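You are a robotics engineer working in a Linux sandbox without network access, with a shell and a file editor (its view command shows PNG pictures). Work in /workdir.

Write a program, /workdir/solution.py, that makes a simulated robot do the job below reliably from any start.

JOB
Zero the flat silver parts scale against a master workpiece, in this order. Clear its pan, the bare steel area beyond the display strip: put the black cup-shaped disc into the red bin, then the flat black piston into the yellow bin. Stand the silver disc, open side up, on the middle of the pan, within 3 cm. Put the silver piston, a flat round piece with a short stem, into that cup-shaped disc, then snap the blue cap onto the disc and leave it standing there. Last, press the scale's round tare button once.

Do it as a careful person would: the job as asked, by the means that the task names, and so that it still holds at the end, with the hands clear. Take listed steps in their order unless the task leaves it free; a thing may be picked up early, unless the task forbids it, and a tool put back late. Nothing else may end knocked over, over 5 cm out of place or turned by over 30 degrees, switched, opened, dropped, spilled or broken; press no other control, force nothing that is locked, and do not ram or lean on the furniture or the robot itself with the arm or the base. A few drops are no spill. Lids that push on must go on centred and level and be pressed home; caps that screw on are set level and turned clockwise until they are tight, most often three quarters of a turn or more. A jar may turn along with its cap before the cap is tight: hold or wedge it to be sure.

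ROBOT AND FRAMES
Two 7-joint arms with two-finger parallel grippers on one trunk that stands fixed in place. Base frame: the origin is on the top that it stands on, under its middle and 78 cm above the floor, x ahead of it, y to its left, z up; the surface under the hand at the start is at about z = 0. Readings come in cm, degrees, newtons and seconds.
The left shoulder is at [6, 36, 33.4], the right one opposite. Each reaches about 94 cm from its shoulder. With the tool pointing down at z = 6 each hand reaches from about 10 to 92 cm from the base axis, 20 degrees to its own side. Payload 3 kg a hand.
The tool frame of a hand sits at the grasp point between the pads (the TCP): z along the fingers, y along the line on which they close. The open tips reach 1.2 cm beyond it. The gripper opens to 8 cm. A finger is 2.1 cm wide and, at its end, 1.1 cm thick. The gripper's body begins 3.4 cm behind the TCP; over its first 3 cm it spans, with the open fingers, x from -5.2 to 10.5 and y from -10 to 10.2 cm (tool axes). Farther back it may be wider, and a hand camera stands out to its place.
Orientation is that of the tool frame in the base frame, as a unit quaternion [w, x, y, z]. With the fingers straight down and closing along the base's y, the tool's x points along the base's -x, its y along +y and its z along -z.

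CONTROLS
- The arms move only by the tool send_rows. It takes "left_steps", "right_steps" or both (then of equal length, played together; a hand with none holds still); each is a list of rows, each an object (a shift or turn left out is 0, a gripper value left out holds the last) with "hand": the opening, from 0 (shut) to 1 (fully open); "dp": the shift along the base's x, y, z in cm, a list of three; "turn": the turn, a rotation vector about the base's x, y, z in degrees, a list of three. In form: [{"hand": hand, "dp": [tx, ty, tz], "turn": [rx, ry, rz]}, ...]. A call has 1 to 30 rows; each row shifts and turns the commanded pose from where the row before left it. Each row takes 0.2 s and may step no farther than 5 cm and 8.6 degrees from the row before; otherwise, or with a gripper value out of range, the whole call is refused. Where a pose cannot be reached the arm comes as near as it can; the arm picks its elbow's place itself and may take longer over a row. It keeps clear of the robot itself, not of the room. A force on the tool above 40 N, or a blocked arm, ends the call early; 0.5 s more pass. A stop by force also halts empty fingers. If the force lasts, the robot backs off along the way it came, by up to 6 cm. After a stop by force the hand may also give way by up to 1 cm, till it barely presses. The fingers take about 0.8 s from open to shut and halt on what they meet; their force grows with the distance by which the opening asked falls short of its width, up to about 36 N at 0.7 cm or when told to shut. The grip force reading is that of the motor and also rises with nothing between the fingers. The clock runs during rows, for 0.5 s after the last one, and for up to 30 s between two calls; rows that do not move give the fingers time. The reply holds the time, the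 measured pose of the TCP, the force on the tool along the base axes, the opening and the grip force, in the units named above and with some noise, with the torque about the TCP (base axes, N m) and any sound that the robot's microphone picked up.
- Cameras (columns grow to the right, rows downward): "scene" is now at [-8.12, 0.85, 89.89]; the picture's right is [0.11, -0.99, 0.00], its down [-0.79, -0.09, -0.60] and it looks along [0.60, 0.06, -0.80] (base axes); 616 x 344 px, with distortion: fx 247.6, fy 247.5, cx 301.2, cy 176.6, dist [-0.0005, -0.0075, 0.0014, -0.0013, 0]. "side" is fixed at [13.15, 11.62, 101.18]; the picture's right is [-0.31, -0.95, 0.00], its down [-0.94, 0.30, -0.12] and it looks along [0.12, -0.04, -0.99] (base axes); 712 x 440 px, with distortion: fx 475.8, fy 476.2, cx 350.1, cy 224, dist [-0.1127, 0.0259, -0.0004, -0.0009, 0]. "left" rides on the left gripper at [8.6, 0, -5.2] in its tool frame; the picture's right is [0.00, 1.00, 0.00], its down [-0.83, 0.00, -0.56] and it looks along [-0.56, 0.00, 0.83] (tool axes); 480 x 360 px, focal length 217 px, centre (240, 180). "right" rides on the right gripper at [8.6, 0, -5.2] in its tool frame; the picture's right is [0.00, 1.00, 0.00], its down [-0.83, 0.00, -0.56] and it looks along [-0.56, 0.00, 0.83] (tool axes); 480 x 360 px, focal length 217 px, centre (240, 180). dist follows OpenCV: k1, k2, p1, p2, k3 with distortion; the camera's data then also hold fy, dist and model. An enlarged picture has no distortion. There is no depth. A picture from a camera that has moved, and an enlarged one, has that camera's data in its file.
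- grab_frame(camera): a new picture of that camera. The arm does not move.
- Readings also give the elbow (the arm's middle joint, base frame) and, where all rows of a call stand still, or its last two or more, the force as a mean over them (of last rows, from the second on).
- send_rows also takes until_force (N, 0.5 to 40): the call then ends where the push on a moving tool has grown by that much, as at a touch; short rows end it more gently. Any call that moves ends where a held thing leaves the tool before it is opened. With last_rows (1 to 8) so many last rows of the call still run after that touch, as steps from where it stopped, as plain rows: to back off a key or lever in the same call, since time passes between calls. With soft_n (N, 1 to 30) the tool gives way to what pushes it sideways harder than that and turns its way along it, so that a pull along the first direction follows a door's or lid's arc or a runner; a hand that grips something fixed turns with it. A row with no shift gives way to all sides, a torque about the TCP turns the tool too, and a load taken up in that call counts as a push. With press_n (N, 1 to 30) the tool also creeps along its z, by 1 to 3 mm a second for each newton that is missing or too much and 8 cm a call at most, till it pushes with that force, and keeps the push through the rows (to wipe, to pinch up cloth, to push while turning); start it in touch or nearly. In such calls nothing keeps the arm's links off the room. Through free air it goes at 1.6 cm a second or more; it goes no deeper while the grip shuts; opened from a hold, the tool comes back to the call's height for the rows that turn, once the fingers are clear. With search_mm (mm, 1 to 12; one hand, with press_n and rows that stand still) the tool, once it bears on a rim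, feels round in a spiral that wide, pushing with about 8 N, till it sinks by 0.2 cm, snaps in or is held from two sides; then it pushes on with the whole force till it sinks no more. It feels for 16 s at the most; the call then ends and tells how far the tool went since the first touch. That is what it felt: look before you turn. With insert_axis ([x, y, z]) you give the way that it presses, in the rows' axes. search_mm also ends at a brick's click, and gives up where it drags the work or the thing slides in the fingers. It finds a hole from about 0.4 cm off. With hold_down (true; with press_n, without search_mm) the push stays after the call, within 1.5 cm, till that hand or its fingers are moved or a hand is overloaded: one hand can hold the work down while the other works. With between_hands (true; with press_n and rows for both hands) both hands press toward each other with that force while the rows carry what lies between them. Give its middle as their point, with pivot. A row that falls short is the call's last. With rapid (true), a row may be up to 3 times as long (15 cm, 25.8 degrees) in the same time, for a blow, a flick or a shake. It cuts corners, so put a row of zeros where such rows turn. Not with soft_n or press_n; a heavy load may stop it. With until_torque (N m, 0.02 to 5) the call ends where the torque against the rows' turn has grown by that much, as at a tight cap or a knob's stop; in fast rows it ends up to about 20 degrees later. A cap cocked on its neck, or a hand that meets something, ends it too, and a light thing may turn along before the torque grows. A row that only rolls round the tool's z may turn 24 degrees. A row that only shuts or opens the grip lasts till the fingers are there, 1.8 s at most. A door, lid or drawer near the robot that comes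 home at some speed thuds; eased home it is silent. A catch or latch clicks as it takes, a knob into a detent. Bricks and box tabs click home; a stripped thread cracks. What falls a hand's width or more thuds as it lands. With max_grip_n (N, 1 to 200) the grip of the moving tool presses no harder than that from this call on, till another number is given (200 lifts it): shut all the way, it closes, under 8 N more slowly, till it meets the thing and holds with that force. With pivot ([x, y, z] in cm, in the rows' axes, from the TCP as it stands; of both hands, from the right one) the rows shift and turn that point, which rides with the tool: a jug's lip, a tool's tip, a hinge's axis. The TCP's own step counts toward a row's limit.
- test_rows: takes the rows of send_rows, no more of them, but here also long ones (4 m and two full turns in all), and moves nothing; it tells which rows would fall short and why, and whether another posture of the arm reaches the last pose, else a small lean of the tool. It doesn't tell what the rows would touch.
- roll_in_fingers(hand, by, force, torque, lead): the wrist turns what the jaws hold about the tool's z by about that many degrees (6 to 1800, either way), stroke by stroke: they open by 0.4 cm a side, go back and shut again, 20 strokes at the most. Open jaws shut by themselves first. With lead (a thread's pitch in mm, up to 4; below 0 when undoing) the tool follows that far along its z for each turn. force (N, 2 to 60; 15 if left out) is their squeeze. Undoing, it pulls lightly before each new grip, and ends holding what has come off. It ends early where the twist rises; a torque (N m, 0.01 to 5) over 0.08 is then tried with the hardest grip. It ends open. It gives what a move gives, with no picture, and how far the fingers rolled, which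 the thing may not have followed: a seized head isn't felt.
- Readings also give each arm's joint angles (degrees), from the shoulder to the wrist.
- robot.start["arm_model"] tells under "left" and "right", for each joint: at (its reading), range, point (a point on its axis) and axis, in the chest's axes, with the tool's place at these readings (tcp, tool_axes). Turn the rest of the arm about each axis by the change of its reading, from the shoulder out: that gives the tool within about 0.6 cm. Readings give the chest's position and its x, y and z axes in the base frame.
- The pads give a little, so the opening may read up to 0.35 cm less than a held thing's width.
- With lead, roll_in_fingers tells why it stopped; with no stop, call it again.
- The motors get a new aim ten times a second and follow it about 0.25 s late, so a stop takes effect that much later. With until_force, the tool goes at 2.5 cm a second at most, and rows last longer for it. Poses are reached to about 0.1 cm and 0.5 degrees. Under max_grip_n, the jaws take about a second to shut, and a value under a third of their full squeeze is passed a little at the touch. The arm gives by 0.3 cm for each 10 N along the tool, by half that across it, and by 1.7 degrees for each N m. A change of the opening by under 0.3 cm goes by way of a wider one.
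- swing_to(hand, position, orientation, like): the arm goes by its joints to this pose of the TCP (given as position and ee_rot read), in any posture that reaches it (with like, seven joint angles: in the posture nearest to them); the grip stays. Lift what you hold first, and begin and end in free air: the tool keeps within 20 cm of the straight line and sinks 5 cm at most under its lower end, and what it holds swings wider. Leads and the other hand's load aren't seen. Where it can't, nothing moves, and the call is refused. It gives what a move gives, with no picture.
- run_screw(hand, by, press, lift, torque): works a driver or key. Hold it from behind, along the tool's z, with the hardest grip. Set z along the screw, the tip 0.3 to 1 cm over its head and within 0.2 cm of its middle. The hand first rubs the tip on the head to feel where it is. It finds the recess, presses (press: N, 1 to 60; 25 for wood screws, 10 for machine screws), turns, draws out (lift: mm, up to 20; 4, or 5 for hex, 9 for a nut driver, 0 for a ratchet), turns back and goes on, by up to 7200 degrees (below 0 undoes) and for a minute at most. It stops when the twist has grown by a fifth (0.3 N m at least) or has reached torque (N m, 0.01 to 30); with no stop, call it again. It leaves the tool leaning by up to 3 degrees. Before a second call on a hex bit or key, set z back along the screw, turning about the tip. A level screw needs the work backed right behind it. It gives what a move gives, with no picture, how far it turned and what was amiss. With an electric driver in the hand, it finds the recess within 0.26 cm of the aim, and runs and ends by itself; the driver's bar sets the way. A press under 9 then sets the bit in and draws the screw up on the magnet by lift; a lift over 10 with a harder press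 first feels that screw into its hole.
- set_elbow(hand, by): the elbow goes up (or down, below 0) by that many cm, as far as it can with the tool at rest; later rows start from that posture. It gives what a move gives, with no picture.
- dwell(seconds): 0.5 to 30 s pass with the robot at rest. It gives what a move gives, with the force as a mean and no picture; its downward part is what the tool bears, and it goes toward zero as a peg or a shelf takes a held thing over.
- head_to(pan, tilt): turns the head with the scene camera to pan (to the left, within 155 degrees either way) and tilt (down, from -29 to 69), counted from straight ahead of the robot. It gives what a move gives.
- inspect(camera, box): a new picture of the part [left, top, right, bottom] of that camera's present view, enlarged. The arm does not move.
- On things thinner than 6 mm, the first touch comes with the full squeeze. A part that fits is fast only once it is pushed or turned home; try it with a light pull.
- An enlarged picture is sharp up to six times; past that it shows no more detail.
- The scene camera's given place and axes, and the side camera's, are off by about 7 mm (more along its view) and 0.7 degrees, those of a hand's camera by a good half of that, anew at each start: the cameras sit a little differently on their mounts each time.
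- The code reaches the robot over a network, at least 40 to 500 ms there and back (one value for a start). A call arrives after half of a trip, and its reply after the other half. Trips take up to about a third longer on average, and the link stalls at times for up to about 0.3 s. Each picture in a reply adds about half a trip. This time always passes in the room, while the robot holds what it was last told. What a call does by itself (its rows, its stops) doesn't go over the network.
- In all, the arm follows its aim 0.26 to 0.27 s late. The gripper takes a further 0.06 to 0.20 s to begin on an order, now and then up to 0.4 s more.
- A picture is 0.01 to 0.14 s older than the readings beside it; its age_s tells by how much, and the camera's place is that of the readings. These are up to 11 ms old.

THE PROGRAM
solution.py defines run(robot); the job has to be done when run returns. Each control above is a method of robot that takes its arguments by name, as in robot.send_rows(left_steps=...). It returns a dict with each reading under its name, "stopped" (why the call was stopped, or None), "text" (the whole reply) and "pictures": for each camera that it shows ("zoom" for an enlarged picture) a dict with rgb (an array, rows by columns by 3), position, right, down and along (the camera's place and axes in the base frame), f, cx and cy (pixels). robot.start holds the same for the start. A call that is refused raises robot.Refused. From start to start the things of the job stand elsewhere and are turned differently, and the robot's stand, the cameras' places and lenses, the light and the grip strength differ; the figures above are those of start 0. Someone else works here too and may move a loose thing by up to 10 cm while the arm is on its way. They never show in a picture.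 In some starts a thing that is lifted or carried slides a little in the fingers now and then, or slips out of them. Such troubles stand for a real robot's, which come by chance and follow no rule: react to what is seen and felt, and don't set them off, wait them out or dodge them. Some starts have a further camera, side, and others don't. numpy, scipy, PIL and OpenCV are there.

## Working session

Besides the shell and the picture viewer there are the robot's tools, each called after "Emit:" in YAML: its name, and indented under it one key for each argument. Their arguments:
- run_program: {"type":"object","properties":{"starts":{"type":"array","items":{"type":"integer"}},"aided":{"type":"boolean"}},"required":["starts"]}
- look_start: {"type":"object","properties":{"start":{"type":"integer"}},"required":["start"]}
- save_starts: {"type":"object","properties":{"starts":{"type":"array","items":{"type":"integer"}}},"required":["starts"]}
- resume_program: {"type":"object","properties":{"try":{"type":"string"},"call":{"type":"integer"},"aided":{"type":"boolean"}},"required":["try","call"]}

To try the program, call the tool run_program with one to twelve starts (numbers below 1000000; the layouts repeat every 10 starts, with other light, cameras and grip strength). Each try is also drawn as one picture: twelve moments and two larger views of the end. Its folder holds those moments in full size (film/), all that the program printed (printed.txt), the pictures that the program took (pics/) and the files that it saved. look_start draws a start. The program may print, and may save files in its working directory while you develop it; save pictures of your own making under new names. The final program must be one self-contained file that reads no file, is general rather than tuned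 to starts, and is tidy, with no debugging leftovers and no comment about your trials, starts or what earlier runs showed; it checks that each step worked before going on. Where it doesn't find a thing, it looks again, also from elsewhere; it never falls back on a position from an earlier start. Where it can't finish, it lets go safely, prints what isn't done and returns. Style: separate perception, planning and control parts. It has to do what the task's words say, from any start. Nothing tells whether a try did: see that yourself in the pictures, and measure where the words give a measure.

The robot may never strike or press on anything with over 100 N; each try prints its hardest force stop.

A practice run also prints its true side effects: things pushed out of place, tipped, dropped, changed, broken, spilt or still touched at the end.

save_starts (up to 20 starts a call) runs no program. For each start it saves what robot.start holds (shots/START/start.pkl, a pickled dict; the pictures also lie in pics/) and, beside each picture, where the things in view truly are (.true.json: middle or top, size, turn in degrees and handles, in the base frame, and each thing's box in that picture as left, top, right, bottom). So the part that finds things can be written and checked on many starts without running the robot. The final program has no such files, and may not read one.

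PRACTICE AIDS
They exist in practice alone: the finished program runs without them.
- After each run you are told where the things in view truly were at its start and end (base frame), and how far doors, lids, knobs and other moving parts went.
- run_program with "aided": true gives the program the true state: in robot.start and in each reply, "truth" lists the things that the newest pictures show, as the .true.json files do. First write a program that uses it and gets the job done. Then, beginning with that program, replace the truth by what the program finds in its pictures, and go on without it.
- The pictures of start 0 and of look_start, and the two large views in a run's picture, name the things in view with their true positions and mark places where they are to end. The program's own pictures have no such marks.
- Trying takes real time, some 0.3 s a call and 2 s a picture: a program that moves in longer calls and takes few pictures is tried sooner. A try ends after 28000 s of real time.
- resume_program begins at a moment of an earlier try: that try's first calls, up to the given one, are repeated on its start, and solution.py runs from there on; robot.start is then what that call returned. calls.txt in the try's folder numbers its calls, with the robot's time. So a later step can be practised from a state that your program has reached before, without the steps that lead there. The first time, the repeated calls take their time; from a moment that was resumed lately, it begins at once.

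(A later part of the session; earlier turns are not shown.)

Emit:
run_program:
  starts: [38,33,39,40,43,46,48,52]

```text
start 38: the program ran to its end; ended at 544 s after 226 calls; force stops 0; side effects: none; picture: runs/022_start38/film.png
truly, at the start (base frame, cm): disc middle [22.1, -13.1, 2.9], turned 97.0 degrees; rejects bin middle [23.7, 18.7, 2.5], turned -157.0 degrees; piston middle [23.3, -4.4, 2.6], turned 0.0 degrees; pistons bin middle [27.2, -35.9, 2.5], turned -140.0 degrees; disc middle [14.9, 6.4, 1.3], turned 97.0 degrees; parts scale pan top [23.3, -7.9, 1.8], turned -90.0 degrees; piston middle [39.8, 0.6, 0.8], turned 28.0 degrees; parts scale tare button middle [15.3, -13.1, 1.9], slid to -0.0 (shut 0.0, open 0.2); disc middle [46.4, 11.1, 16.1], turned 0.0 degrees; pallet plate middle [49.5, 4.8, 13.0], turned 0.0 degrees; cap middle [32.0, -20.0, 0.4], turned 0.0 degrees; parts scale middle [21.5, -7.9, 0.9], turned -90.0 degrees
truly, at the end (base frame, cm): disc middle [24.2, 18.9, 1.4], turned 137.0 degrees; rejects bin middle [23.7, 18.7, 2.5], turned -157.0 degrees; piston middle [28.3, -34.9, 1.1], turned 50.0 degrees; pistons bin middle [27.2, -35.9, 2.5], turned -140.0 degrees; disc middle [24.3, -7.6, 3.1], turned 102.0 degrees; parts scale pan top [23.3, -7.9, 1.8], turned -90.0 degrees; piston middle [24.3, -7.6, 3.1], turned 18.0 degrees; parts scale tare button middle [15.3, -13.1, 1.9], slid to -0.0 (shut 0.0, open 0.2); cap middle [24.3, -7.6, 4.3], turned 6.0 degrees; parts scale middle [21.5, -7.9, 0.9], turned -90.0 degrees; pallet plate middle [49.5, 4.8, 13.0], turned 0.0 degrees; disc middle [46.4, 11.1, 16.1], turned 0.0 degrees
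truly, parts that move: parts scale tare button slides from 0 (shut) to 2 (open) mm: -0 at the start, -0 to -0 on the way, -0 at the end; press lever turns from 0 (shut) to 90 (open) degrees: -0 at the start, -0 to -0 on the way, -0 at the end; destination switch turns from -45 (shut) to 45 (open) degrees: -45 at the start, -45 to -45 on the way, -45 at the end; main switch turns from 0 (shut) to 90 (open) degrees: 90 at the start, 90 to 90 on the way, 90 at the end; belt speed dial turns from -45 (shut) to 45 (open) degrees: 0 at the start, 0 to 0 on the way, 0 at the end; emergency stop slides from 0 (shut) to 8 (open) mm: 0 at the start, 0 to 0 on the way, 0 at the end; conveyor start button slides from 0 (shut) to 4 (open) mm: -0 at the start, -0 to -0 on the way, -0 at the end; conveyor stop button slides from 0 (shut) to 4 (open) mm: -0 at the start, -0 to -0 on the way, -0 at the end
Setback: the black disc is not in the red bin.
Setback: a move was refused (it found no way there; nothing moved).
While withdrawing: the left hand did not get to its place.
Done.

start 33: the program ran to its end; ended at 269 s after 129 calls; force stops 0; side effects: none; picture: runs/022_start33/film.png
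truly, at the start (base frame, cm): disc middle [25.1, 2.6, 2.9], turned -81.0 degrees; rejects bin middle [26.4, 27.0, 2.5], turned -171.0 degrees; piston middle [23.5, 10.1, 2.6], turned 99.0 degrees; pistons bin middle [40.6, -28.5, 2.5], turned 78.0 degrees; disc middle [17.5, 17.0, 1.3], turned 0.0 degrees; parts scale pan top [20.8, 6.1, 1.8], turned -90.0 degrees; piston middle [36.9, 4.2, 0.8], turned -70.0 degrees; parts scale tare button middle [12.8, 0.9, 1.9], slid to -0.0 (shut 0.0, open 0.2); emergency stop middle [39.0, 44.9, 8.1], slid to 0.0 (shut 0.0, open 0.8); conveyor stop button middle [33.2, 44.9, 6.0], slid to -0.0 (shut 0.0, open 0.4); conveyor start button middle [33.2, 48.8, 6.0], slid to -0.0 (shut 0.0, open 0.4); belt speed dial middle [34.1, 53.5, 6.4], turned to 0.0 degrees (shut -45.0, open 45.0); main switch middle [39.6, 60.3, 6.4], turned to 90.0 degrees (shut 0.0, open 90.0); disc middle [46.4, 16.1, 16.1], turned 0.0 degrees; destination switch middle [34.3, 60.3, 6.4], turned to -45.0 degrees (shut -45.0, open 45.0); pallet gate middle [37.1, 70.0, 13.5], slid to 0.0 (shut 0.0, open 2.4)
truly, at the end (base frame, cm): disc middle [26.4, 27.2, 1.4], turned -30.0 degrees; rejects bin middle [26.4, 27.0, 2.5], turned -171.0 degrees; piston middle [39.8, -28.8, 1.1], turned 15.0 degrees; pistons bin middle [40.6, -28.5, 2.5], turned 77.0 degrees; disc middle [21.3, 6.4, 3.1], turned 1.0 degrees; parts scale pan top [20.8, 6.1, 1.8], turned -90.0 degrees; piston middle [21.3, 6.4, 3.1], turned -49.0 degrees; parts scale tare button middle [12.8, 0.9, 1.9], slid to -0.0 (shut 0.0, open 0.2); pallet gate middle [37.1, 70.0, 13.5], slid to 0.0 (shut 0.0, open 2.4); destination switch middle [34.3, 60.3, 6.4], turned to -45.0 degrees (shut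 -45.0, open 45.0); belt speed dial middle [34.1, 53.5, 6.4], turned to 0.0 degrees (shut -45.0, open 45.0); main switch middle [39.6, 60.3, 6.4], turned to 90.0 degrees (shut 0.0, open 90.0); emergency stop middle [39.0, 44.9, 8.1], slid to 0.0 (shut 0.0, open 0.8); conveyor start button middle [33.2, 48.8, 6.0], slid to -0.0 (shut 0.0, open 0.4); conveyor stop button middle [33.2, 44.9, 6.0], slid to -0.0 (shut 0.0, open 0.4)
truly, parts that move: parts scale tare button slides from 0 (shut) to 2 (open) mm: -0 at the start, -0 to -0 on the way, -0 at the end; emergency stop slides from 0 (shut) to 8 (open) mm: 0 at the start, 0 to 0 on the way, 0 at the end; conveyor stop button slides from 0 (shut) to 4 (open) mm: -0 at the start, -0 to -0 on the way, -0 at the end; conveyor start button slides from 0 (shut) to 4 (open) mm: -0 at the start, -0 to -0 on the way, -0 at the end; belt speed dial turns from -45 (shut) to 45 (open) degrees: 0 at the start, 0 to 0 on the way, 0 at the end; main switch turns from 0 (shut) to 90 (open) degrees: 90 at the start, 90 to 90 on the way, 90 at the end; destination switch turns from -45 (shut) to 45 (open) degrees: -45 at the start, -45 to -45 on the way, -45 at the end; pallet gate slides from 0 (shut) to 24 (open) mm: 0 at the start, 0 to 0 on the way, 0 at the end
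Setback: the black piston slipped out of the fingers.
Setback: there is no room to press.
Setback: there is no room to press.
Setback: there is no room to press.
Setback: there is no room to press.
Setback: there is no room to press.
Setback: there is no room to press.
Not done: press the tare button.

start 39: the program ran to its end; ended at 442 s after 204 calls; force stops 0; side effects: none; picture: runs/022_start39/film.png
truly, at the start (base frame, cm): disc middle [30.7, -10.6, 2.9], turned 72.0 degrees; rejects bin middle [32.4, 23.5, 2.5], turned 101.0 degrees; piston middle [29.7, -3.0, 2.6], turned 47.0 degrees; pistons bin middle [37.8, -38.9, 2.5], turned -180.0 degrees; disc middle [29.2, 9.7, 1.3], turned -141.0 degrees; parts scale pan top [28.3, -7.9, 1.8], turned -90.0 degrees; piston middle [44.6, 0.3, 0.8], turned -21.0 degrees; parts scale tare button middle [20.3, -13.1, 1.9], slid to -0.0 (shut 0.0, open 0.2); disc middle [51.4, 6.1, 16.1], turned 0.0 degrees; pallet plate middle [54.5, -0.2, 13.0], turned 0.0 degrees; emergency stop middle [44.0, 34.9, 8.1], slid to 0.0 (shut 0.0, open 0.8); conveyor stop button middle [38.2, 34.9, 6.0], slid to -0.0 (shut 0.0, open 0.4); cap middle [37.0, -19.9, 0.4], turned 0.0 degrees
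truly, at the end (base frame, cm): disc middle [28.6, -7.7, 2.9], turned 15.0 degrees; rejects bin middle [32.4, 23.5, 2.5], turned 101.0 degrees; piston middle [39.5, -38.4, 1.1], turned 57.0 degrees; pistons bin middle [37.8, -38.9, 2.5], turned -179.0 degrees; disc middle [28.3, -7.9, 5.2], turned -142.0 degrees; parts scale pan top [28.3, -7.9, 1.8], turned -90.0 degrees; piston middle [28.5, -7.7, 3.1], turned -54.0 degrees; parts scale tare button middle [20.3, -13.1, 1.9], slid to -0.0 (shut 0.0, open 0.2); pallet gate middle [42.1, 60.0, 13.5], slid to 0.0 (shut 0.0, open 2.4); destination switch middle [39.3, 50.3, 6.4], turned to -45.0 degrees (shut -45.0, open 45.0); main switch middle [44.6, 50.3, 6.4], turned to 90.0 degrees (shut 0.0, open 90.0); belt speed dial middle [39.1, 43.5, 6.4], turned to 0.0 degrees (shut -45.0, open 45.0); conveyor start button middle [38.2, 38.8, 6.0], slid to -0.0 (shut 0.0, open 0.4); emergency stop middle [44.0, 34.9, 8.1], slid to 0.0 (shut 0.0, open 0.8); measure button middle [28.6, 71.0, 2.7], slid to -0.0 (shut 0.0, open 0.4); conveyor stop button middle [38.2, 34.9, 6.0], slid to -0.0 (shut 0.0, open 0.4)
truly, parts that move: parts scale tare button slides from 0 (shut) to 2 (open) mm: -0 at the start, -0 to -0 on the way, -0 at the end; emergency stop slides from 0 (shut) to 8 (open) mm: 0 at the start, 0 to 0 on the way, 0 at the end; conveyor stop button slides from 0 (shut) to 4 (open) mm: -0 at the start, -0 to -0 on the way, -0 at the end; pallet gate slides from 0 (shut) to 24 (open) mm: 0 at the start, 0 to 0 on the way, 0 at the end; destination switch turns from -45 (shut) to 45 (open) degrees: -45 at the start, -45 to -45 on the way, -45 at the end; main switch turns from 0 (shut) to 90 (open) degrees: 90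 at the start, 90 to 90 on the way, 90 at the end; belt speed dial turns from -45 (shut) to 45 (open) degrees: 0 at the start, 0 to 0 on the way, 0 at the end; conveyor start button slides from 0 (shut) to 4 (open) mm: -0 at the start, -0 to -0 on the way, -0 at the end
Setback: the black disc slipped out of the fingers.
Setback: the silver disc slipped out of the fingers.
Setback: the silver disc was no longer under the fingers.
Setback: the silver disc met something on its way down.
Setback: the silver disc met something on its way down.
Setback: the silver disc met something on its way down.
Setback: the silver disc met something on its way down.
Setback: the silver disc met something on its way down.
Setback: the silver disc met something on its way down.
While withdrawing: the silver disc met something on its way down.
Not done: put the silver piston into the disc; snap the blue cap on; press the tare button.

start 40: the program ran to its end; ended at 347 s after 161 calls; force stops 0; side effects: none; picture: runs/022_start40/film.png
truly, at the start (base frame, cm): disc middle [30.8, 6.7, 2.9], turned -151.0 degrees; rejects bin middle [39.5, 31.0, 2.5], turned -84.0 degrees; piston middle [36.3, 13.3, 2.6], turned -117.0 degrees; pistons bin middle [49.5, -13.6, 2.5], turned 88.0 degrees; disc middle [25.3, 22.3, 1.3], turned 169.0 degrees; parts scale pan top [33.3, 10.2, 1.8], turned -90.0 degrees; piston middle [48.0, 10.4, 0.8], turned -123.0 degrees; parts scale tare button middle [25.3, 5.0, 1.9], slid to -0.0 (shut 0.0, open 0.2); pallet plate middle [59.5, 9.8, 13.0], turned 0.0 degrees; disc middle [56.4, 16.1, 16.1], turned 0.0 degrees; emergency stop middle [49.0, 44.9, 8.1], slid to 0.0 (shut 0.0, open 0.8); conveyor stop button middle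 [43.2, 44.9, 6.0], slid to -0.0 (shut 0.0, open 0.4); conveyor start button middle [43.2, 48.8, 6.0], slid to -0.0 (shut 0.0, open 0.4); belt speed dial middle [44.1, 53.5, 6.4], turned to 0.0 degrees (shut -45.0, open 45.0); main switch middle [49.6, 60.3, 6.4], turned to 90.0 degrees (shut 0.0, open 90.0); destination switch middle [44.3, 60.3, 6.4], turned to -45.0 degrees (shut -45.0, open 45.0)
truly, at the end (base frame, cm): disc middle [39.1, 31.5, 1.4], turned 175.0 degrees; rejects bin middle [39.5, 31.0, 2.5], turned -84.0 degrees; piston middle [49.6, -13.6, 1.1], turned -146.0 degrees; pistons bin middle [49.5, -13.6, 2.5], turned 88.0 degrees; disc middle [33.8, 10.2, 3.1], turned 170.0 degrees; parts scale pan top [33.3, 10.2, 1.8], turned -90.0 degrees; piston middle [33.8, 10.2, 3.1], turned -124.0 degrees; parts scale tare button middle [25.3, 5.0, 1.9], slid to -0.0 (shut 0.0, open 0.2); pallet gate middle [47.1, 70.0, 13.5], slid to 0.0 (shut 0.0, open 2.4); belt speed dial middle [44.1, 53.5, 6.4], turned to 0.0 degrees (shut -45.0, open 45.0); destination switch middle [44.3, 60.3, 6.4], turned to -45.0 degrees (shut -45.0, open 45.0); conveyor start button middle [43.2, 48.8, 6.0], slid to -0.0 (shut 0.0, open 0.4); main switch middle [49.6, 60.3, 6.4], turned to 90.0 degrees (shut 0.0, open 90.0); emergency stop middle [49.0, 44.9, 8.1], slid to 0.0 (shut 0.0, open 0.8); conveyor stop button middle [43.2, 44.9, 6.0], slid to -0.0 (shut 0.0, open 0.4); disc tray middle [26.5, 60.0, 0.8], turned 0.0 degrees
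truly, parts that move: parts scale tare button slides from 0 (shut) to 2 (open) mm: -0 at the start, -0 to -0 on the way, -0 at the end; emergency stop slides from 0 (shut) to 8 (open) mm: 0 at the start, 0 to 0 on the way, 0 at the end; conveyor stop button slides from 0 (shut) to 4 (open) mm: -0 at the start, -0 to -0 on the way, -0 at the end; conveyor start button slides from 0 (shut) to 4 (open) mm: -0 at the start, -0 to -0 on the way, -0 at the end; belt speed dial turns from -45 (shut) to 45 (open) degrees: 0 at the start, 0 to 0 on the way, 0 at the end; main switch turns from 0 (shut) to 90 (open) degrees: 90 at the start, 90 to 90 on the way, 90 at the end; destination switch turns from -45 (shut) to 45 (open) degrees: -45 at the start, -45 to -45 on the way, -45 at the end; pallet gate slides from 0 (shut) to 24 (open) mm: 0 at the start, 0 to 0 on the way, 0 at the end
Setback: the black disc was not where it had been seen.
Done.

start 43: the program ran to its end; ended at 306 s after 152 calls; force stops 0; side effects: none; picture: runs/022_start43/film.png
truly, at the start (base frame, cm): disc middle [25.1, 2.6, 2.9], turned -81.0 degrees; rejects bin middle [26.4, 27.0, 2.5], turned -171.0 degrees; piston middle [23.5, 10.1, 2.6], turned 99.0 degrees; pistons bin middle [40.6, -28.5, 2.5], turned 78.0 degrees; disc middle [17.5, 17.0, 1.3], turned 0.0 degrees; parts scale pan top [20.8, 6.1, 1.8], turned -90.0 degrees; piston middle [36.9, 4.2, 0.8], turned -70.0 degrees; parts scale tare button middle [12.8, 0.9, 1.9], slid to -0.0 (shut 0.0, open 0.2); pallet plate middle [49.5, 9.8, 13.0], turned 0.0 degrees; disc middle [46.4, 16.1, 16.1], turned 0.0 degrees; emergency stop middle [39.0, 44.9, 8.1], slid to 0.0 (shut 0.0, open 0.8); conveyor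 stop button middle [33.2, 44.9, 6.0], slid to -0.0 (shut 0.0, open 0.4); conveyor start button middle [33.2, 48.8, 6.0], slid to -0.0 (shut 0.0, open 0.4); belt speed dial middle [34.1, 53.5, 6.4], turned to 0.0 degrees (shut -45.0, open 45.0); main switch middle [39.6, 60.3, 6.4], turned to 90.0 degrees (shut 0.0, open 90.0); cap middle [29.5, -6.0, 0.4], turned 0.0 degrees
truly, at the end (base frame, cm): disc middle [26.3, 27.3, 1.4], turned -30.0 degrees; rejects bin middle [26.4, 27.0, 2.5], turned -171.0 degrees; piston middle [40.4, -28.4, 1.1], turned 50.0 degrees; pistons bin middle [40.6, -28.5, 2.5], turned 77.0 degrees; disc middle [21.1, 6.0, 3.1], turned 0.0 degrees; parts scale pan top [20.8, 6.1, 1.8], turned -90.0 degrees; piston middle [21.2, 6.0, 3.1], turned -60.0 degrees; parts scale tare button middle [12.8, 0.9, 1.9], slid to -0.0 (shut 0.0, open 0.2); pallet gate middle [37.1, 70.0, 13.5], slid to 0.0 (shut 0.0, open 2.4); destination switch middle [34.3, 60.3, 6.4], turned to -45.0 degrees (shut -45.0, open 45.0); belt speed dial middle [34.1, 53.5, 6.4], turned to 0.0 degrees (shut -45.0, open 45.0); main switch middle [39.6, 60.3, 6.4], turned to 90.0 degrees (shut 0.0, open 90.0); emergency stop middle [39.0, 44.9, 8.1], slid to 0.0 (shut 0.0, open 0.8); conveyor start button middle [33.2, 48.8, 6.0], slid to -0.0 (shut 0.0, open 0.4); conveyor stop button middle [33.2, 44.9, 6.0], slid to -0.0 (shut 0.0, open 0.4); disc tray middle [16.5, 60.0, 0.8], turned 0.0 degrees
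truly, parts that move: parts scale tare button slides from 0 (shut) to 2 (open) mm: -0 at the start, -0 to -0 on the way, -0 at the end; emergency stop slides from 0 (shut) to 8 (open) mm: 0 at the start, 0 to 0 on the way, 0 at the end; conveyor stop button slides from 0 (shut) to 4 (open) mm: -0 at the start, -0 to -0 on the way, -0 at the end; conveyor start button slides from 0 (shut) to 4 (open) mm: -0 at the start, -0 to -0 on the way, -0 at the end; belt speed dial turns from -45 (shut) to 45 (open) degrees: 0 at the start, 0 to 0 on the way, 0 at the end; main switch turns from 0 (shut) to 90 (open) degrees: 90 at the start, 90 to 90 on the way, 90 at the end; destination switch turns from -45 (shut) to 45 (open) degrees: -45 at the start, -45 to -45 on the way, -45 at the end; pallet gate slides from 0 (shut) to 24 (open) mm: 0 at the start, 0 to 0 on the way, 0 at the end
Setback: the black disc was no longer under the fingers.
Setback: there is no room to press.
Setback: there is no room to press.
Setback: there is no room to press.
Setback: there is no room to press.
Setback: there is no room to press.
Setback: there is no room to press.
Not done: press the tare button.

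start 46: the program ran to its end; ended at 524 s after 182 calls; force stops 0; side effects: none; picture: runs/022_start46/film.png
truly, at the start (base frame, cm): disc middle [26.9, 1.2, 2.9], turned -35.0 degrees; rejects bin middle [38.2, 29.2, 2.5], turned -23.0 degrees; piston middle [35.4, 6.0, 2.6], turned 106.0 degrees; pistons bin middle [41.5, -18.4, 2.5], turned 107.0 degrees; disc middle [19.7, 17.7, 1.3], turned -88.0 degrees; parts scale pan top [31.8, 6.1, 1.8], turned -90.0 degrees; piston middle [40.5, 10.0, 0.8], turned 0.0 degrees; parts scale tare button middle [23.8, 0.9, 1.9], slid to -0.0 (shut 0.0, open 0.2); pallet plate middle [49.5, 9.8, 13.0], turned 0.0 degrees; disc middle [46.4, 16.1, 16.1], turned 0.0 degrees; emergency stop middle [39.0, 44.9, 8.1], slid to 0.0 (shut 0.0, open 0.8); cap middle [40.5, -6.0, 0.4], turned 0.0 degrees; conveyor stop button middle [33.2, 44.9, 6.0], slid to -0.0 (shut 0.0, open 0.4); conveyor start button middle [33.2, 48.8, 6.0], slid to -0.0 (shut 0.0, open 0.4); belt speed dial middle [34.1, 53.5, 6.4], turned to 0.0 degrees (shut -45.0, open 45.0); main switch middle [39.6, 60.3, 6.4], turned to 90.0 degrees (shut 0.0, open 90.0)
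truly, at the end (base frame, cm): disc middle [38.1, 29.2, 1.4], turned -102.0 degrees; rejects bin middle [38.2, 29.2, 2.5], turned -23.0 degrees; piston middle [41.6, -18.4, 1.1], turned 106.0 degrees; pistons bin middle [41.5, -18.4, 2.5], turned 107.0 degrees; disc middle [32.4, 6.0, 3.1], turned -79.0 degrees; parts scale pan top [31.8, 6.1, 1.8], turned -90.0 degrees; piston middle [32.4, 6.0, 3.1], turned 0.0 degrees; parts scale tare button middle [23.7, 0.9, 1.9], slid to -0.0 (shut 0.0, open 0.2); pallet gate middle [37.1, 70.0, 13.5], slid to 0.0 (shut 0.0, open 2.4); destination switch middle [34.3, 60.3, 6.4], turned to -45.0 degrees (shut -45.0, open 45.0); belt speed dial middle [34.1, 53.5, 6.4], turned to 0.0 degrees (shut -45.0, open 45.0); main switch middle [39.6, 60.3, 6.4], turned to 90.0 degrees (shut 0.0, open 90.0); emergency stop middle [39.0, 44.9, 8.1], slid to 0.0 (shut 0.0, open 0.8); conveyor start button middle [33.2, 48.8, 6.0], slid to -0.0 (shut 0.0, open 0.4); conveyor stop button middle [33.2, 44.9, 6.0], slid to -0.0 (shut 0.0, open 0.4)
truly, parts that move: parts scale tare button slides from 0 (shut) to 2 (open) mm: -0 at the start, -0 to -0 on the way, -0 at the end; emergency stop slides from 0 (shut) to 8 (open) mm: 0 at the start, 0 to 0 on the way, 0 at the end; conveyor stop button slides from 0 (shut) to 4 (open) mm: -0 at the start, -0 to -0 on the way, -0 at the end; conveyor start button slides from 0 (shut) to 4 (open) mm: -0 at the start, -0 to -0 on the way, -0 at the end; belt speed dial turns from -45 (shut) to 45 (open) degrees: 0 at the start, 0 to 0 on the way, 0 at the end; main switch turns from 0 (shut) to 90 (open) degrees: 90 at the start, 90 to 90 on the way, 90 at the end; pallet gate slides from 0 (shut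) to 24 (open) mm: 0 at the start, 0 to 0 on the way, 0 at the end; destination switch turns from -45 (shut) to 45 (open) degrees: -45 at the start, -45 to -45 on the way, -45 at the end
Setback: there is no room to put the black disc down.
Setback: there is no room to grasp the black disc.
Setback: the fingers met something above the blue cap.
Setback: the fingers met something above the blue cap.
Setback: the fingers met something above the blue cap.
Setback: the fingers met something above the blue cap.
Setback: the fingers met something above the blue cap.
Setback: the fingers met something above the blue cap.
Not done: snap the blue cap on; press the tare button.

start 48: the program ran to its end; ended at 599 s after 232 calls; force stops 0; side effects: none; picture: runs/022_start48/film.png
truly, at the start (base frame, cm): disc middle [22.1, -13.1, 2.9], turned 97.0 degrees; rejects bin middle [23.7, 18.7, 2.5], turned -157.0 degrees; piston middle [23.3, -4.4, 2.6], turned 0.0 degrees; pistons bin middle [27.2, -35.9, 2.5], turned -140.0 degrees; disc middle [14.9, 6.4, 1.3], turned 97.0 degrees; parts scale pan top [23.3, -7.9, 1.8], turned -90.0 degrees; piston middle [39.8, 0.6, 0.8], turned 28.0 degrees; parts scale tare button middle [15.3, -13.1, 1.9], slid to -0.0 (shut 0.0, open 0.2); disc middle [46.4, 11.1, 16.1], turned 0.0 degrees; pallet plate middle [49.5, 4.8, 13.0], turned 0.0 degrees; cap middle [32.0, -20.0, 0.4], turned 0.0 degrees; emergency stop middle [39.0, 39.9, 8.1], slid to 0.0 (shut 0.0, open 0.8)
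truly, at the end (base frame, cm): disc middle [24.1, 18.7, 1.4], turned 146.0 degrees; rejects bin middle [23.7, 18.7, 2.5], turned -157.0 degrees; piston middle [29.1, -34.6, 1.1], turned 50.0 degrees; pistons bin middle [27.2, -35.9, 2.5], turned -140.0 degrees; disc middle [23.4, -7.9, 3.1], turned 94.0 degrees; parts scale pan top [23.3, -7.9, 1.8], turned -90.0 degrees; piston middle [23.4, -7.9, 3.1], turned 147.0 degrees; parts scale tare button middle [15.3, -13.1, 1.9], slid to -0.0 (shut 0.0, open 0.2); cap middle [23.4, -7.9, 4.3], turned 1.0 degrees; parts scale middle [21.5, -7.9, 0.9], turned -90.0 degrees; pallet plate middle [49.5, 4.8, 13.0], turned 0.0 degrees; disc middle [46.4, 11.1, 16.1], turned 0.0 degrees
truly, parts that move: parts scale tare button slides from 0 (shut) to 2 (open) mm: -0 at the start, -0 to -0 on the way, -0 at the end; emergency stop slides from 0 (shut) to 8 (open) mm: 0 at the start, 0 to 0 on the way, 0 at the end; pallet gate slides from 0 (shut) to 24 (open) mm: 0 at the start, 0 to 0 on the way, 0 at the end; press lever turns from 0 (shut) to 90 (open) degrees: -0 at the start, -0 to -0 on the way, -0 at the end; destination switch turns from -45 (shut) to 45 (open) degrees: -45 at the start, -45 to -45 on the way, -45 at the end; main switch turns from 0 (shut) to 90 (open) degrees: 90 at the start, 90 to 90 on the way, 90 at the end; belt speed dial turns from -45 (shut) to 45 (open) degrees: 0 at the start, 0 to 0 on the way, 0 at the end; conveyor start button slides from 0 (shut) to 4 (open) mm: -0 at the start, -0 to -0 on the way, -0 at the end
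Setback: a move was refused (it found no way there; nothing moved).
Setback: a move was refused (it found no way there; nothing moved).
Setback: a move was refused (it found no way there; nothing moved).
While withdrawing: the left hand did not get to its place.
Done.

start 52: the program ran to its end; ended at 463 s after 186 calls; force stops 0; side effects: none; picture: runs/022_start52/film.png
truly, at the start (base frame, cm): disc middle [26.4, -9.1, 2.9], turned 82.0 degrees; rejects bin middle [28.5, 18.9, 2.5], turned -75.0 degrees; piston middle [24.3, -2.6, 2.6], turned -93.0 degrees; pistons bin middle [39.5, -29.2, 2.5], turned 172.0 degrees; disc middle [15.5, 9.5, 1.3], turned 166.0 degrees; parts scale pan top [23.3, -4.8, 1.8], turned -90.0 degrees; piston middle [35.5, -1.4, 0.8], turned -10.0 degrees; parts scale tare button middle [15.3, -10.0, 1.9], slid to -0.0 (shut 0.0, open 0.2); disc middle [46.4, 11.1, 16.1], turned 0.0 degrees; pallet plate middle [49.5, 4.8, 13.0], turned 0.0 degrees; emergency stop middle [39.0, 39.9, 8.1], slid to 0.0 (shut 0.0, open 0.8); cap middle [32.0, -16.8, 0.4], turned 0.0 degrees; conveyor stop button middle [33.2, 39.9, 6.0], slid to -0.0 (shut 0.0, open 0.4); conveyor start button middle [33.2, 43.8, 6.0], slid to -0.0 (shut 0.0, open 0.4); belt speed dial middle [34.1, 48.5, 6.4], turned to 0.0 degrees (shut -45.0, open 45.0); main switch middle [39.6, 55.3, 6.4], turned to 90.0 degrees (shut 0.0, open 90.0)
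truly, at the end (base frame, cm): disc middle [28.4, 18.7, 1.4], turned 62.0 degrees; rejects bin middle [28.5, 18.9, 2.5], turned -75.0 degrees; piston middle [39.8, -29.6, 1.1], turned -94.0 degrees; pistons bin middle [39.5, -29.2, 2.5], turned 172.0 degrees; disc middle [23.7, -4.3, 3.1], turned 169.0 degrees; parts scale pan top [23.3, -4.8, 1.8], turned -90.0 degrees; piston middle [23.7, -4.2, 3.1], turned -11.0 degrees; parts scale tare button middle [15.3, -10.0, 1.9], slid to -0.0 (shut 0.0, open 0.2); pallet gate middle [37.1, 65.0, 13.5], slid to 0.0 (shut 0.0, open 2.4); press lever middle [33.5, 90.5, 32.0], turned to -0.0 degrees (shut 0.0, open 90.0); destination switch middle [34.3, 55.3, 6.4], turned to -45.0 degrees (shut -45.0, open 45.0); main switch middle [39.6, 55.3, 6.4], turned to 90.0 degrees (shut 0.0, open 90.0); belt speed dial middle [34.1, 48.5, 6.4], turned to 0.0 degrees (shut -45.0, open 45.0); emergency stop middle [39.0, 39.9, 8.1], slid to 0.0 (shut 0.0, open 0.8); conveyor start button middle [33.2, 43.8, 6.0], slid to -0.0 (shut 0.0, open 0.4); conveyor stop button middle [33.2, 39.9, 6.0], slid to -0.0 (shut 0.0, open 0.4)
truly, parts that move: parts scale tare button slides from 0 (shut) to 2 (open) mm: -0 at the start, -0 to -0 on the way, -0 at the end; emergency stop slides from 0 (shut) to 8 (open) mm: 0 at the start, 0 to 0 on the way, 0 at the end; conveyor stop button slides from 0 (shut) to 4 (open) mm: -0 at the start, -0 to -0 on the way, -0 at the end; conveyor start button slides from 0 (shut) to 4 (open) mm: -0 at the start, -0 to -0 on the way, -0 at the end; belt speed dial turns from -45 (shut) to 45 (open) degrees: 0 at the start, 0 to 0 on the way, 0 at the end; main switch turns from 0 (shut) to 90 (open) degrees: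 90 at the start, 90 to 90 on the way, 90 at the end; pallet gate slides from 0 (shut) to 24 (open) mm: 0 at the start, 0 to 0 on the way, 0 at the end; press lever turns from 0 (shut) to 90 (open) degrees: -0 at the start, -0 to -0 on the way, -0 at the end
Setback: the silver disc slipped out of the fingers.
Done.
```

```bash
cd /workdir; grep -h "^entry\|^poked\|^seated" runs/022*/log.txt; echo; grep -v -E "^(stroke|load|cup|scale|J )" runs/022_start39/log.txt | cut -c1-240 | head -60
```

```text
entry silver piston -20 [ 0.42  0.37 -0.55] None
seated [-0.   -0.02  0.  ] 0.68
entry blue cap 0 [ 0.09  0.05 -0.34] stopped in row 8 (
entry silver piston -20 [ 0.37  0.19 -0.08] stopped in row 24 
entry silver piston -20 [ 0.6   0.29 -0.55] None
seated [-0.02  0.02  0.  ] 0.55
entry blue cap 0 [ 0.03 -0.   -0.37] None
entry silver piston -20 [ 0.44 -0.3  -0.38] stopped in row 29 
entry silver piston -20 [ 0.41 -0.26 -0.37] stopped in row 28 
entry silver piston -20 [ 0.28 -0.22 -0.5 ] None
entry silver piston -20 [ 0.41  0.07 -0.53] None
seated [-0.03  0.01  0.  ] 0.62
entry blue cap 0 [-0.01 -0.06 -0.31] None
entry silver piston -20 [ 0.49 -0.06 -0.73] None
seated [ 0.02 -0.03  0.  ] 0.61
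entry blue cap 0 [ 0.03 -0.21 -0.24] None
entry silver piston -20 [ 0.61 -0.04 -0.61] None
seated [-0.02  0.01  0.  ] 0.56
entry silver piston -20 [ 0.16  0.4  -0.64] None
seated [-0.02 -0.03  0.  ] 0.57
entry blue cap 0 [-0.11 -0.04 -0.07] stopped in row 8 (
entry blue cap 0 [ 0.01 -0.11 -0.27] None
entry silver piston -20 [ 0.59  0.32 -0.68] None
seated [0.01 0.03 0.  ] 0.67
entry blue cap 0 [ 0.05  0.07 -0.35] None

pallet (25.2,-0.5,2) 0.26
sight blue cap [ 36.6 -19.7   0. ] -> [ 36.77 -19.96  -0.46] 0.71
sight black disc [ 30.5 -10.5   1.8] -> [ 30.65 -10.8    0.81] 0.59
sight black piston [29.5 -3.1  1.8] -> [29.51 -3.05  1.81] 0.68
sight silver disc [29.   9.2  0. ] -> [29.23  9.57 -0.95] 0.75
sight silver piston [44.1  0.   0. ] -> [44.61  0.09 -0.92] 0.61
survey (31, 0, 28) (26.4,-7.9,0) None {'red': (32.5,22.1,100)} {'blue cap': [36.6, -19.7, 0.0], 'black disc': [30.4, -10.5, 1.8], 'black piston': [29.5, -3.1, 1.8], 'silver disc': [29.1, 9.3, 0.0], 'silver piston': [44.1, 0.1, 0.0]}
pallet (54.2,-0.2,0) 0.52
survey (53, 4, 36) (26.4,-7.9,0) (54.2,-0.2,0) {'red': (32.5,22.1,100)} {'blue cap': [36.6, -19.7, 0.0], 'black disc': [30.4, -10.5, 1.8], 'black piston': [29.5, -3.1, 1.8], 'silver disc': [29.1, 9.3, 0.0], 'silver piston': [44.1, 0.1, 0.0]
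survey (38, 20, 30) (26.4,-7.9,0) (54.2,-0.2,0) {'red': (32.5,23.3,101)} {'blue cap': [36.6, -19.7, 0.0], 'black disc': [30.4, -10.5, 1.8], 'black piston': [29.5, -3.1, 1.8], 'silver disc': [29.1, 9.3, 0.0], 'silver piston': [44.1, 0.1, 0.0
survey (38, -18, 30) (26.4,-7.9,0) (54.2,-0.2,0) {'red': (32.5,23.3,101), 'yellow': (37.6,-38.4,179)} {'blue cap': [36.6, -19.7, 0.0], 'black disc': [30.4, -10.5, 1.8], 'black piston': [29.5, -3.1, 1.8], 'silver disc': [29.1, 9.3, 0.0], 'si
plan black disc right Pose(point=array([ 30.44692725, -10.46816497,   3.7       ]), yaw=(50.0), pitch=0)
calibrated silver disc right [-0.08  0.36 -0.73] [-0.03  0.28  0.18] [0.15 0.29 0.27 0.07 0.19 0.22 0.19]
sight black disc [ 30.45 -10.47   1.8 ] -> [ 30.81 -10.56   1.78] 0.68
sight black disc [ 30.8  -10.58   1.8 ] -> [ 30.8  -10.56   1.79] 0.67
gripped black disc 3.86 [ 0.01  0.05 -0.02]
follow red (32.5,23.5,100) 0.94 0.0
bin pose Pose(point=array([32.51892386, 23.27418058,  2.17998629]), yaw=(30.0), pitch=(0.2033978460295363)) right
SETBACK the black disc slipped out of the fingers [32.36 23.56  3.61] 109.2
follow red (32.5,23.5,100) 1.0 0.0
dark area black disc 15.410000000000004
plan black piston right Pose(point=array([29.51452637, -3.05419005,  3.77      ]), yaw=(50.0), pitch=0)
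follow red (32.9,22.8,101) 0.27 0.0
sight black piston [29.51 -3.05  1.8 ] -> [29.77 -3.01  1.85] 0.62
sight black piston [29.79 -2.98  1.8 ] -> [29.77 -3.    1.79] 0.62
gripped black piston 0.63 [-0.01 -0.23 -0.09]
follow yellow (38.1,-38.9,180) 1.01 0.0
bin pose Pose(point=array([ 39.48622808, -38.58433996,   2.17961772]), yaw=(60.0), pitch=(0.0774519423488046)) right
set down [-0.1   0.02  0.06]
follow yellow (38.0,-38.8,180) 0.98 0.0
dark area black piston 6.960000000000002
sight black piston [ 39.48 -38.39   0.3 ] -> [ 39.5  -38.48   0.62] 0.63
plan silver disc right Pose(point=array([29.08104828,  9.30093855,  2.        ]), yaw=(60.0), pitch=0)
follow red (32.5,23.5,101) 0.75 0.0
sight silver disc [29.08  9.3   0.  ] -> [ 2.929e+01  9.720e+00 -1.000e-02] 0.56
sight silver disc [29.28  9.71  0.  ] -> [ 2.931e+01  9.720e+00 -1.000e-02] 0.57
gripped silver disc 3.86 [ 0.04 -0.06  0.03]
TEXT stopped in row 8 (right hand): the held thing left the tool; the commanded pose is now the measured one [] [29.16  7.56  6.2 ] 0.01
SETBACK the silver disc slipped out of the fingers [29.16  7.56  6.2 ] 182.5
sight silver disc [29.56  9.56  0.  ] -> [29.51  9.54 -0.21] 0.78
survey ((29.16), (7.56), 24) (26.4,-7.8,0) (54.2,-0.2,0) {'red': (32.7,23.1,100), 'yellow': (38.0,-38.8,180)} {'blue cap': [36.6, -19.7, 0.0], 'silver piston': [44.1, 0.1, 0.0], 'black piston': [39.5, -38.4, 0.3], 'silver disc': [29.5, 9.5,
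plan silver disc right Pose(point=array([29.46073627,  9.52526654,  2.        ]), yaw=(70.0), pitch=0)
follow red (32.8,23.3,99) 0.93 0.0
sight silver disc [29.46  9.53  0.  ] -> [29.45  9.6  -0.  ] 0.55
sight silver disc [29.45  9.59  0.  ] -> [29.16  9.22  0.59] 0.06
SETBACK the silver disc was no longer under the fingers [29.48  9.7   8.91] 203.1
plan silver disc right Pose(point=array([29.4479478 ,  9.59411032,  2.        ]), yaw=(70.0), pitch=0)
follow red (32.7,23.5,101) 0.89 0.0
sight silver disc [29.45  9.59  0.  ] -> [29.1  10.16  0.9 ] 0.03
sight silver disc [31.95 23.79  0.  ] -> [32.03 23.89 -0.07] 0.64
survey ((29.447947798996488), (9.594110316293824), 24) (26.3,-7.8,0) (54.2,-0.2,0) {'red': (32.7,23.3,100), 'yellow': (38.0,-38.8,180)} {'blue cap': [36.6, -19.7, 0.0], 'silver piston': [44.1, 0.1, 0.0], 'black piston': [39.5, -38.4, 0.3], 
plan silver disc right Pose(point=array([32.00915467, 23.86046909,  2.3       ]), yaw=(30.0), pitch=0)
follow red (32.6,23.5,101) 1.0 0.0
sight silver disc [32.01 23.86  0.3 ] -> [32.   23.98 -0.11] 0.62
sight silver disc [31.77 23.84  0.3 ] -> [32.   23.98 -0.13] 0.63
gripped silver disc 3.8 [-0.11  0.27  0.12]
follow red (35.8,21.5,9) 0.07 0.32
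gone [(32.6,23.5,101)]
survey ((32.55576658691912), (23.530954070092363), 24) (26.3,-7.8,0) (54.2,-0.2,0) {'yellow': (38.0,-38.8,180), 'red': (32.5,23.4,101)} {'blue cap': [36.6, -19.7, 0.0], 'silver piston': [44.1, 0.1, 0.0], 'black piston': [39.5, -38.4, 0.3]}
set down [ 0.12 -0.02 -0.27]
```

```bash
cd /workdir && grep -v -E "^(stroke|load|cup|scale|follow|sight|survey|dark|set down|gripped|calib|pallet)" runs/022_start48/log.txt | cut -c1-200 | awk '/^J/{k=$0; sub(/\] \[.*/,"",k); if(k==p)next; p=k} {print}' | sed -n '60,175p'
```

```text
J right [50, 26, 20, 145, -40, 14, 38] [14.8, 6.2, 2.0]
J right [22, 9, 28, 165, -32, 8, 11] [23.4, -7.8, 5.7]
J right [27, 11, 20, 165, -40, 6, 17] [23.2, -8.3, 4.7]
J right [32, 13, 15, 164, -46, 5, 22] [23.2, -8.3, 3.8]
J right [16, 6, 36, 168, -23, 8, 4] [23.2, -8.3, 6.7]
J right [12, -4, 49, 155, 1, 43, -11] [24.2, -5.9, 13.2]
plan silver piston right Pose(point=array([40.20652004,  0.51645859,  2.2567523 ]), yaw=(0.0), pitch=20)
J right [32, 17, 13, 141, -68, 19, 109] [37.7, 0.4, 8.8]
J right [35, 27, 9, 134, -78, 18, 118] [39.3, 0.8, 3.4]
J right [39, 29, 5, 133, -79, 16, 119] [39.8, 0.5, 2.4]
J right [-43, 36, 72, 159, -63, 16, -25] [28.5, -5.2, 10.1]
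J right [-47, 53, 78, 158, -59, 46, -83] [23.6, -8.2, 8.6]
UNWIND
J right [-65, 62, 114, 143, -34, 80, -92] [31.2, -9.4, 30.0]
SETBACK a move was refused (it found no way there; nothing moved) [31.18 -9.4  29.95] 347.2
J right [-47, 48, 59, 152, -68, 23, -47] [35.3, -11.5, 4.4]
J right [-44, 48, 56, 151, -71, 22, -45] [35.1, -11.3, 3.3]
J right [-43, 49, 54, 150, -72, 21, -44] [35.1, -11.4, 2.4]
J right [-50, 47, 61, 153, -66, 24, -50] [35.5, -12.4, 5.1]
plan silver piston right Pose(point=array([ 35.13221403, -11.39105926,   2.13409989]), yaw=(40.0), pitch=-10)
J right [-32, 22, 66, 148, -35, 38, 25] [36.2, -10.4, 9.2]
J right [-18, 29, 49, 147, -48, 33, 35] [35.3, -11.3, 3.4]
J right [-17, 32, 46, 147, -52, 32, 37] [35.3, -11.6, 2.2]
J right [-32, 14, 81, 162, -25, 28, 34] [23.2, -8.3, 8.4]
UNWIND
J right [-68, 40, 128, 146, -27, 73, 40] [26.4, -5.6, 29.9]
SETBACK a move was refused (it found no way there; nothing moved) [26.44 -5.63 29.9 ] 387.7
J right [-4, 23, 53, 150, -35, 31, 42] [26.2, -3.6, 5.9]
J right [-2, 25, 50, 150, -38, 30, 43] [26.4, -3.7, 4.8]
J right [0, 26, 47, 149, -40, 29, 44] [26.5, -3.6, 4.0]
J right [-6, 22, 56, 150, -32, 32, 39] [27.0, -3.4, 6.9]
plan silver piston right Pose(point=array([26.47934134, -3.66980685,  3.93409989]), yaw=(60.0), pitch=-10)
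J right [-17, 17, 71, 149, -27, 39, 17] [27.0, -2.6, 10.9]
J right [-2, 25, 52, 149, -42, 33, 28] [26.7, -3.6, 5.3]
J right [0, 27, 48, 148, -46, 32, 30] [26.5, -3.8, 4.0]
J right [-26, 9, 79, 162, -21, 28, 13] [23.2, -8.3, 8.4]
UNWIND
J right [-67, 37, 130, 145, -27, 74, 22] [25.4, -4.8, 29.8]
SETBACK a move was refused (it found no way there; nothing moved) [25.42 -4.79 29.83] 423.8
J right [3, 21, 50, 150, -34, 31, 24] [25.3, -2.9, 6.1]
J right [6, 23, 47, 149, -38, 30, 27] [25.3, -2.9, 4.9]
J right [8, 25, 44, 148, -40, 30, 28] [25.4, -2.7, 4.0]
J right [2, 20, 52, 150, -32, 32, 23] [25.6, -2.4, 6.9]
plan silver piston right Pose(point=array([25.44084519, -2.64520907,  3.93409989]), yaw=(60.0), pitch=-10)
J right [-6, 12, 62, 149, -20, 37, 14] [26.1, -1.6, 10.8]
J right [5, 22, 47, 149, -35, 31, 24] [25.8, -2.5, 5.5]
J right [9, 25, 43, 148, -40, 29, 28] [25.5, -2.7, 3.8]
J right [-14, 5, 70, 162, -11, 27, 6] [23.2, -8.1, 8.3]
J right [0, 22, 54, 147, -24, 54, 17] [23.4, -8.0, 7.2]
J right [-2, 14, 52, 159, -32, 25, 21] [23.4, -7.8, 5.7]
entry silver piston -20 [ 0.16  0.4  -0.64] None
J right [-16, 7, 70, 160, -17, 28, 10] [23.7, -7.2, 8.5]
J right [-15, -8, 75, 154, 10, 44, -9] [24.8, -5.7, 13.1]
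UNWIND
J right [-1, -27, 56, 136, 19, 76, -19] [26.9, -2.0, 30.0]
J right [-36, -38, -1, 141, 0, 77, -16] [34.0, -57.0, 42.0]
J right [6, -10, 44, 154, 9, 47, -10] [29.4, -9.3, 15.9]
J right [9, -3, 50, 154, 3, 43, -4] [24.7, -5.7, 12.9]
seated [-0.02 -0.03  0.  ] 0.57
plan blue cap right Pose(point=array([ 32.31720961, -20.10280383,   1.71409989]), yaw=(60.0), pitch=-10)
J right [-3, -1, 36, 164, -10, 26, -18] [33.0, -19.1, 8.7]
J right [-1, 15, 25, 161, -44, 18, 6] [32.2, -19.8, 2.8]
J right [1, 17, 21, 161, -49, 16, 10] [32.0, -20.2, 1.7]
J right [5, 4, 50, 162, -9, 26, 5] [23.6, -8.0, 7.9]
J right [5, 9, 49, 161, -20, 25, 13] [23.3, -7.8, 6.6]
J right [6, 11, 46, 160, -23, 24, 15] [23.2, -7.9, 5.9]
entry blue cap 0 [-0.11 -0.04 -0.07] stopped in row 8 (
J right [4, 8, 51, 161, -16, 26, 10] [23.2, -7.9, 7.1]
J right [2, 4, 54, 162, -10, 26, 5] [23.3, -8.0, 8.0]
J right [4, 9, 49, 162, -20, 22, 13] [23.4, -7.7, 6.6]
J right [7, 11, 45, 161, -26, 21, 17] [23.3, -8.0, 5.7]
entry blue cap 0 [ 0.01 -0.11 -0.27] None
J right [7, 11, 45, 161, -26, 21, 16] [23.3, -8.0, 5.7]
J right [0, 2, 57, 162, -5, 25, 2] [23.5, -7.6, 8.6]
J right [3, -7, 57, 155, 8, 44, -7] [24.4, -5.9, 13.6]
on disc blue cap [ 0.01 -0.04 -0.38] 0.7 0.75
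J right [12, -15, 54, 167, 29, 25, -22] [23.6, -7.9, 12.7]
J right [4, 8, 45, 166, -34, 10, 22] [23.7, -7.9, 6.6]
J right [8, 10, 39, 165, -41, 10, 27] [23.7, -8.1, 5.9]
pressed [ 0.18 -0.12 -0.01] [-0.9, -0.2, 3.3] ['heard: snap']
J right [-9, -4, 72, 168, 17, 13, -14] [23.4, -8.0, 9.0]
J right [-13, -10, 74, 154, 13, 44, -11] [24.7, -6.0, 13.3]
on disc blue cap [ 0.01  0.01 -0.3 ] 0.4 0.75
J right [-31, -49, 8, 151, 5, 81, -23] [32.6, -46.8, 39.1]
J right [-39, -38, 2, 141, 1, 77, -18] [34.0, -57.0, 42.1]
J left [-36, -38, 0, 141, 0, 77, -16] [34.0, 57.0, 42.0]
J left [5, -2, 43, 144, 2, 37, -6] [37.0, 2.0, 18.9]
J left [32, 23, 44, 136, -31, 31, 21] [15.4, -13.0, 10.3]
J left [40, 31, 34, 133, -42, 26, 28] [15.3, -13.2, 4.5]
J left [41, 32, 33, 133, -42, 26, 29] [15.4, -13.1, 3.8]
tare None ['heard: click'] [ 0.11 -0.03  0.45]
J left [38, 28, 37, 135, -39, 27, 27] [15.2, -13.0, 6.2]
J left [30, 22, 48, 129, -21, 54, 13] [16.2, -11.0, 13.3]
J left [27, 13, 53, 121, -11, 67, 6] [16.4, -13.7, 23.4]
TEXT None ['left hand out of reach, approached as far as the arm can: row 9 (row 9: the arm would meet the other arm; short by 0.4 cm and 0.0 degrees)'] [ 16.38 -13.7   23.42] 6.0
```

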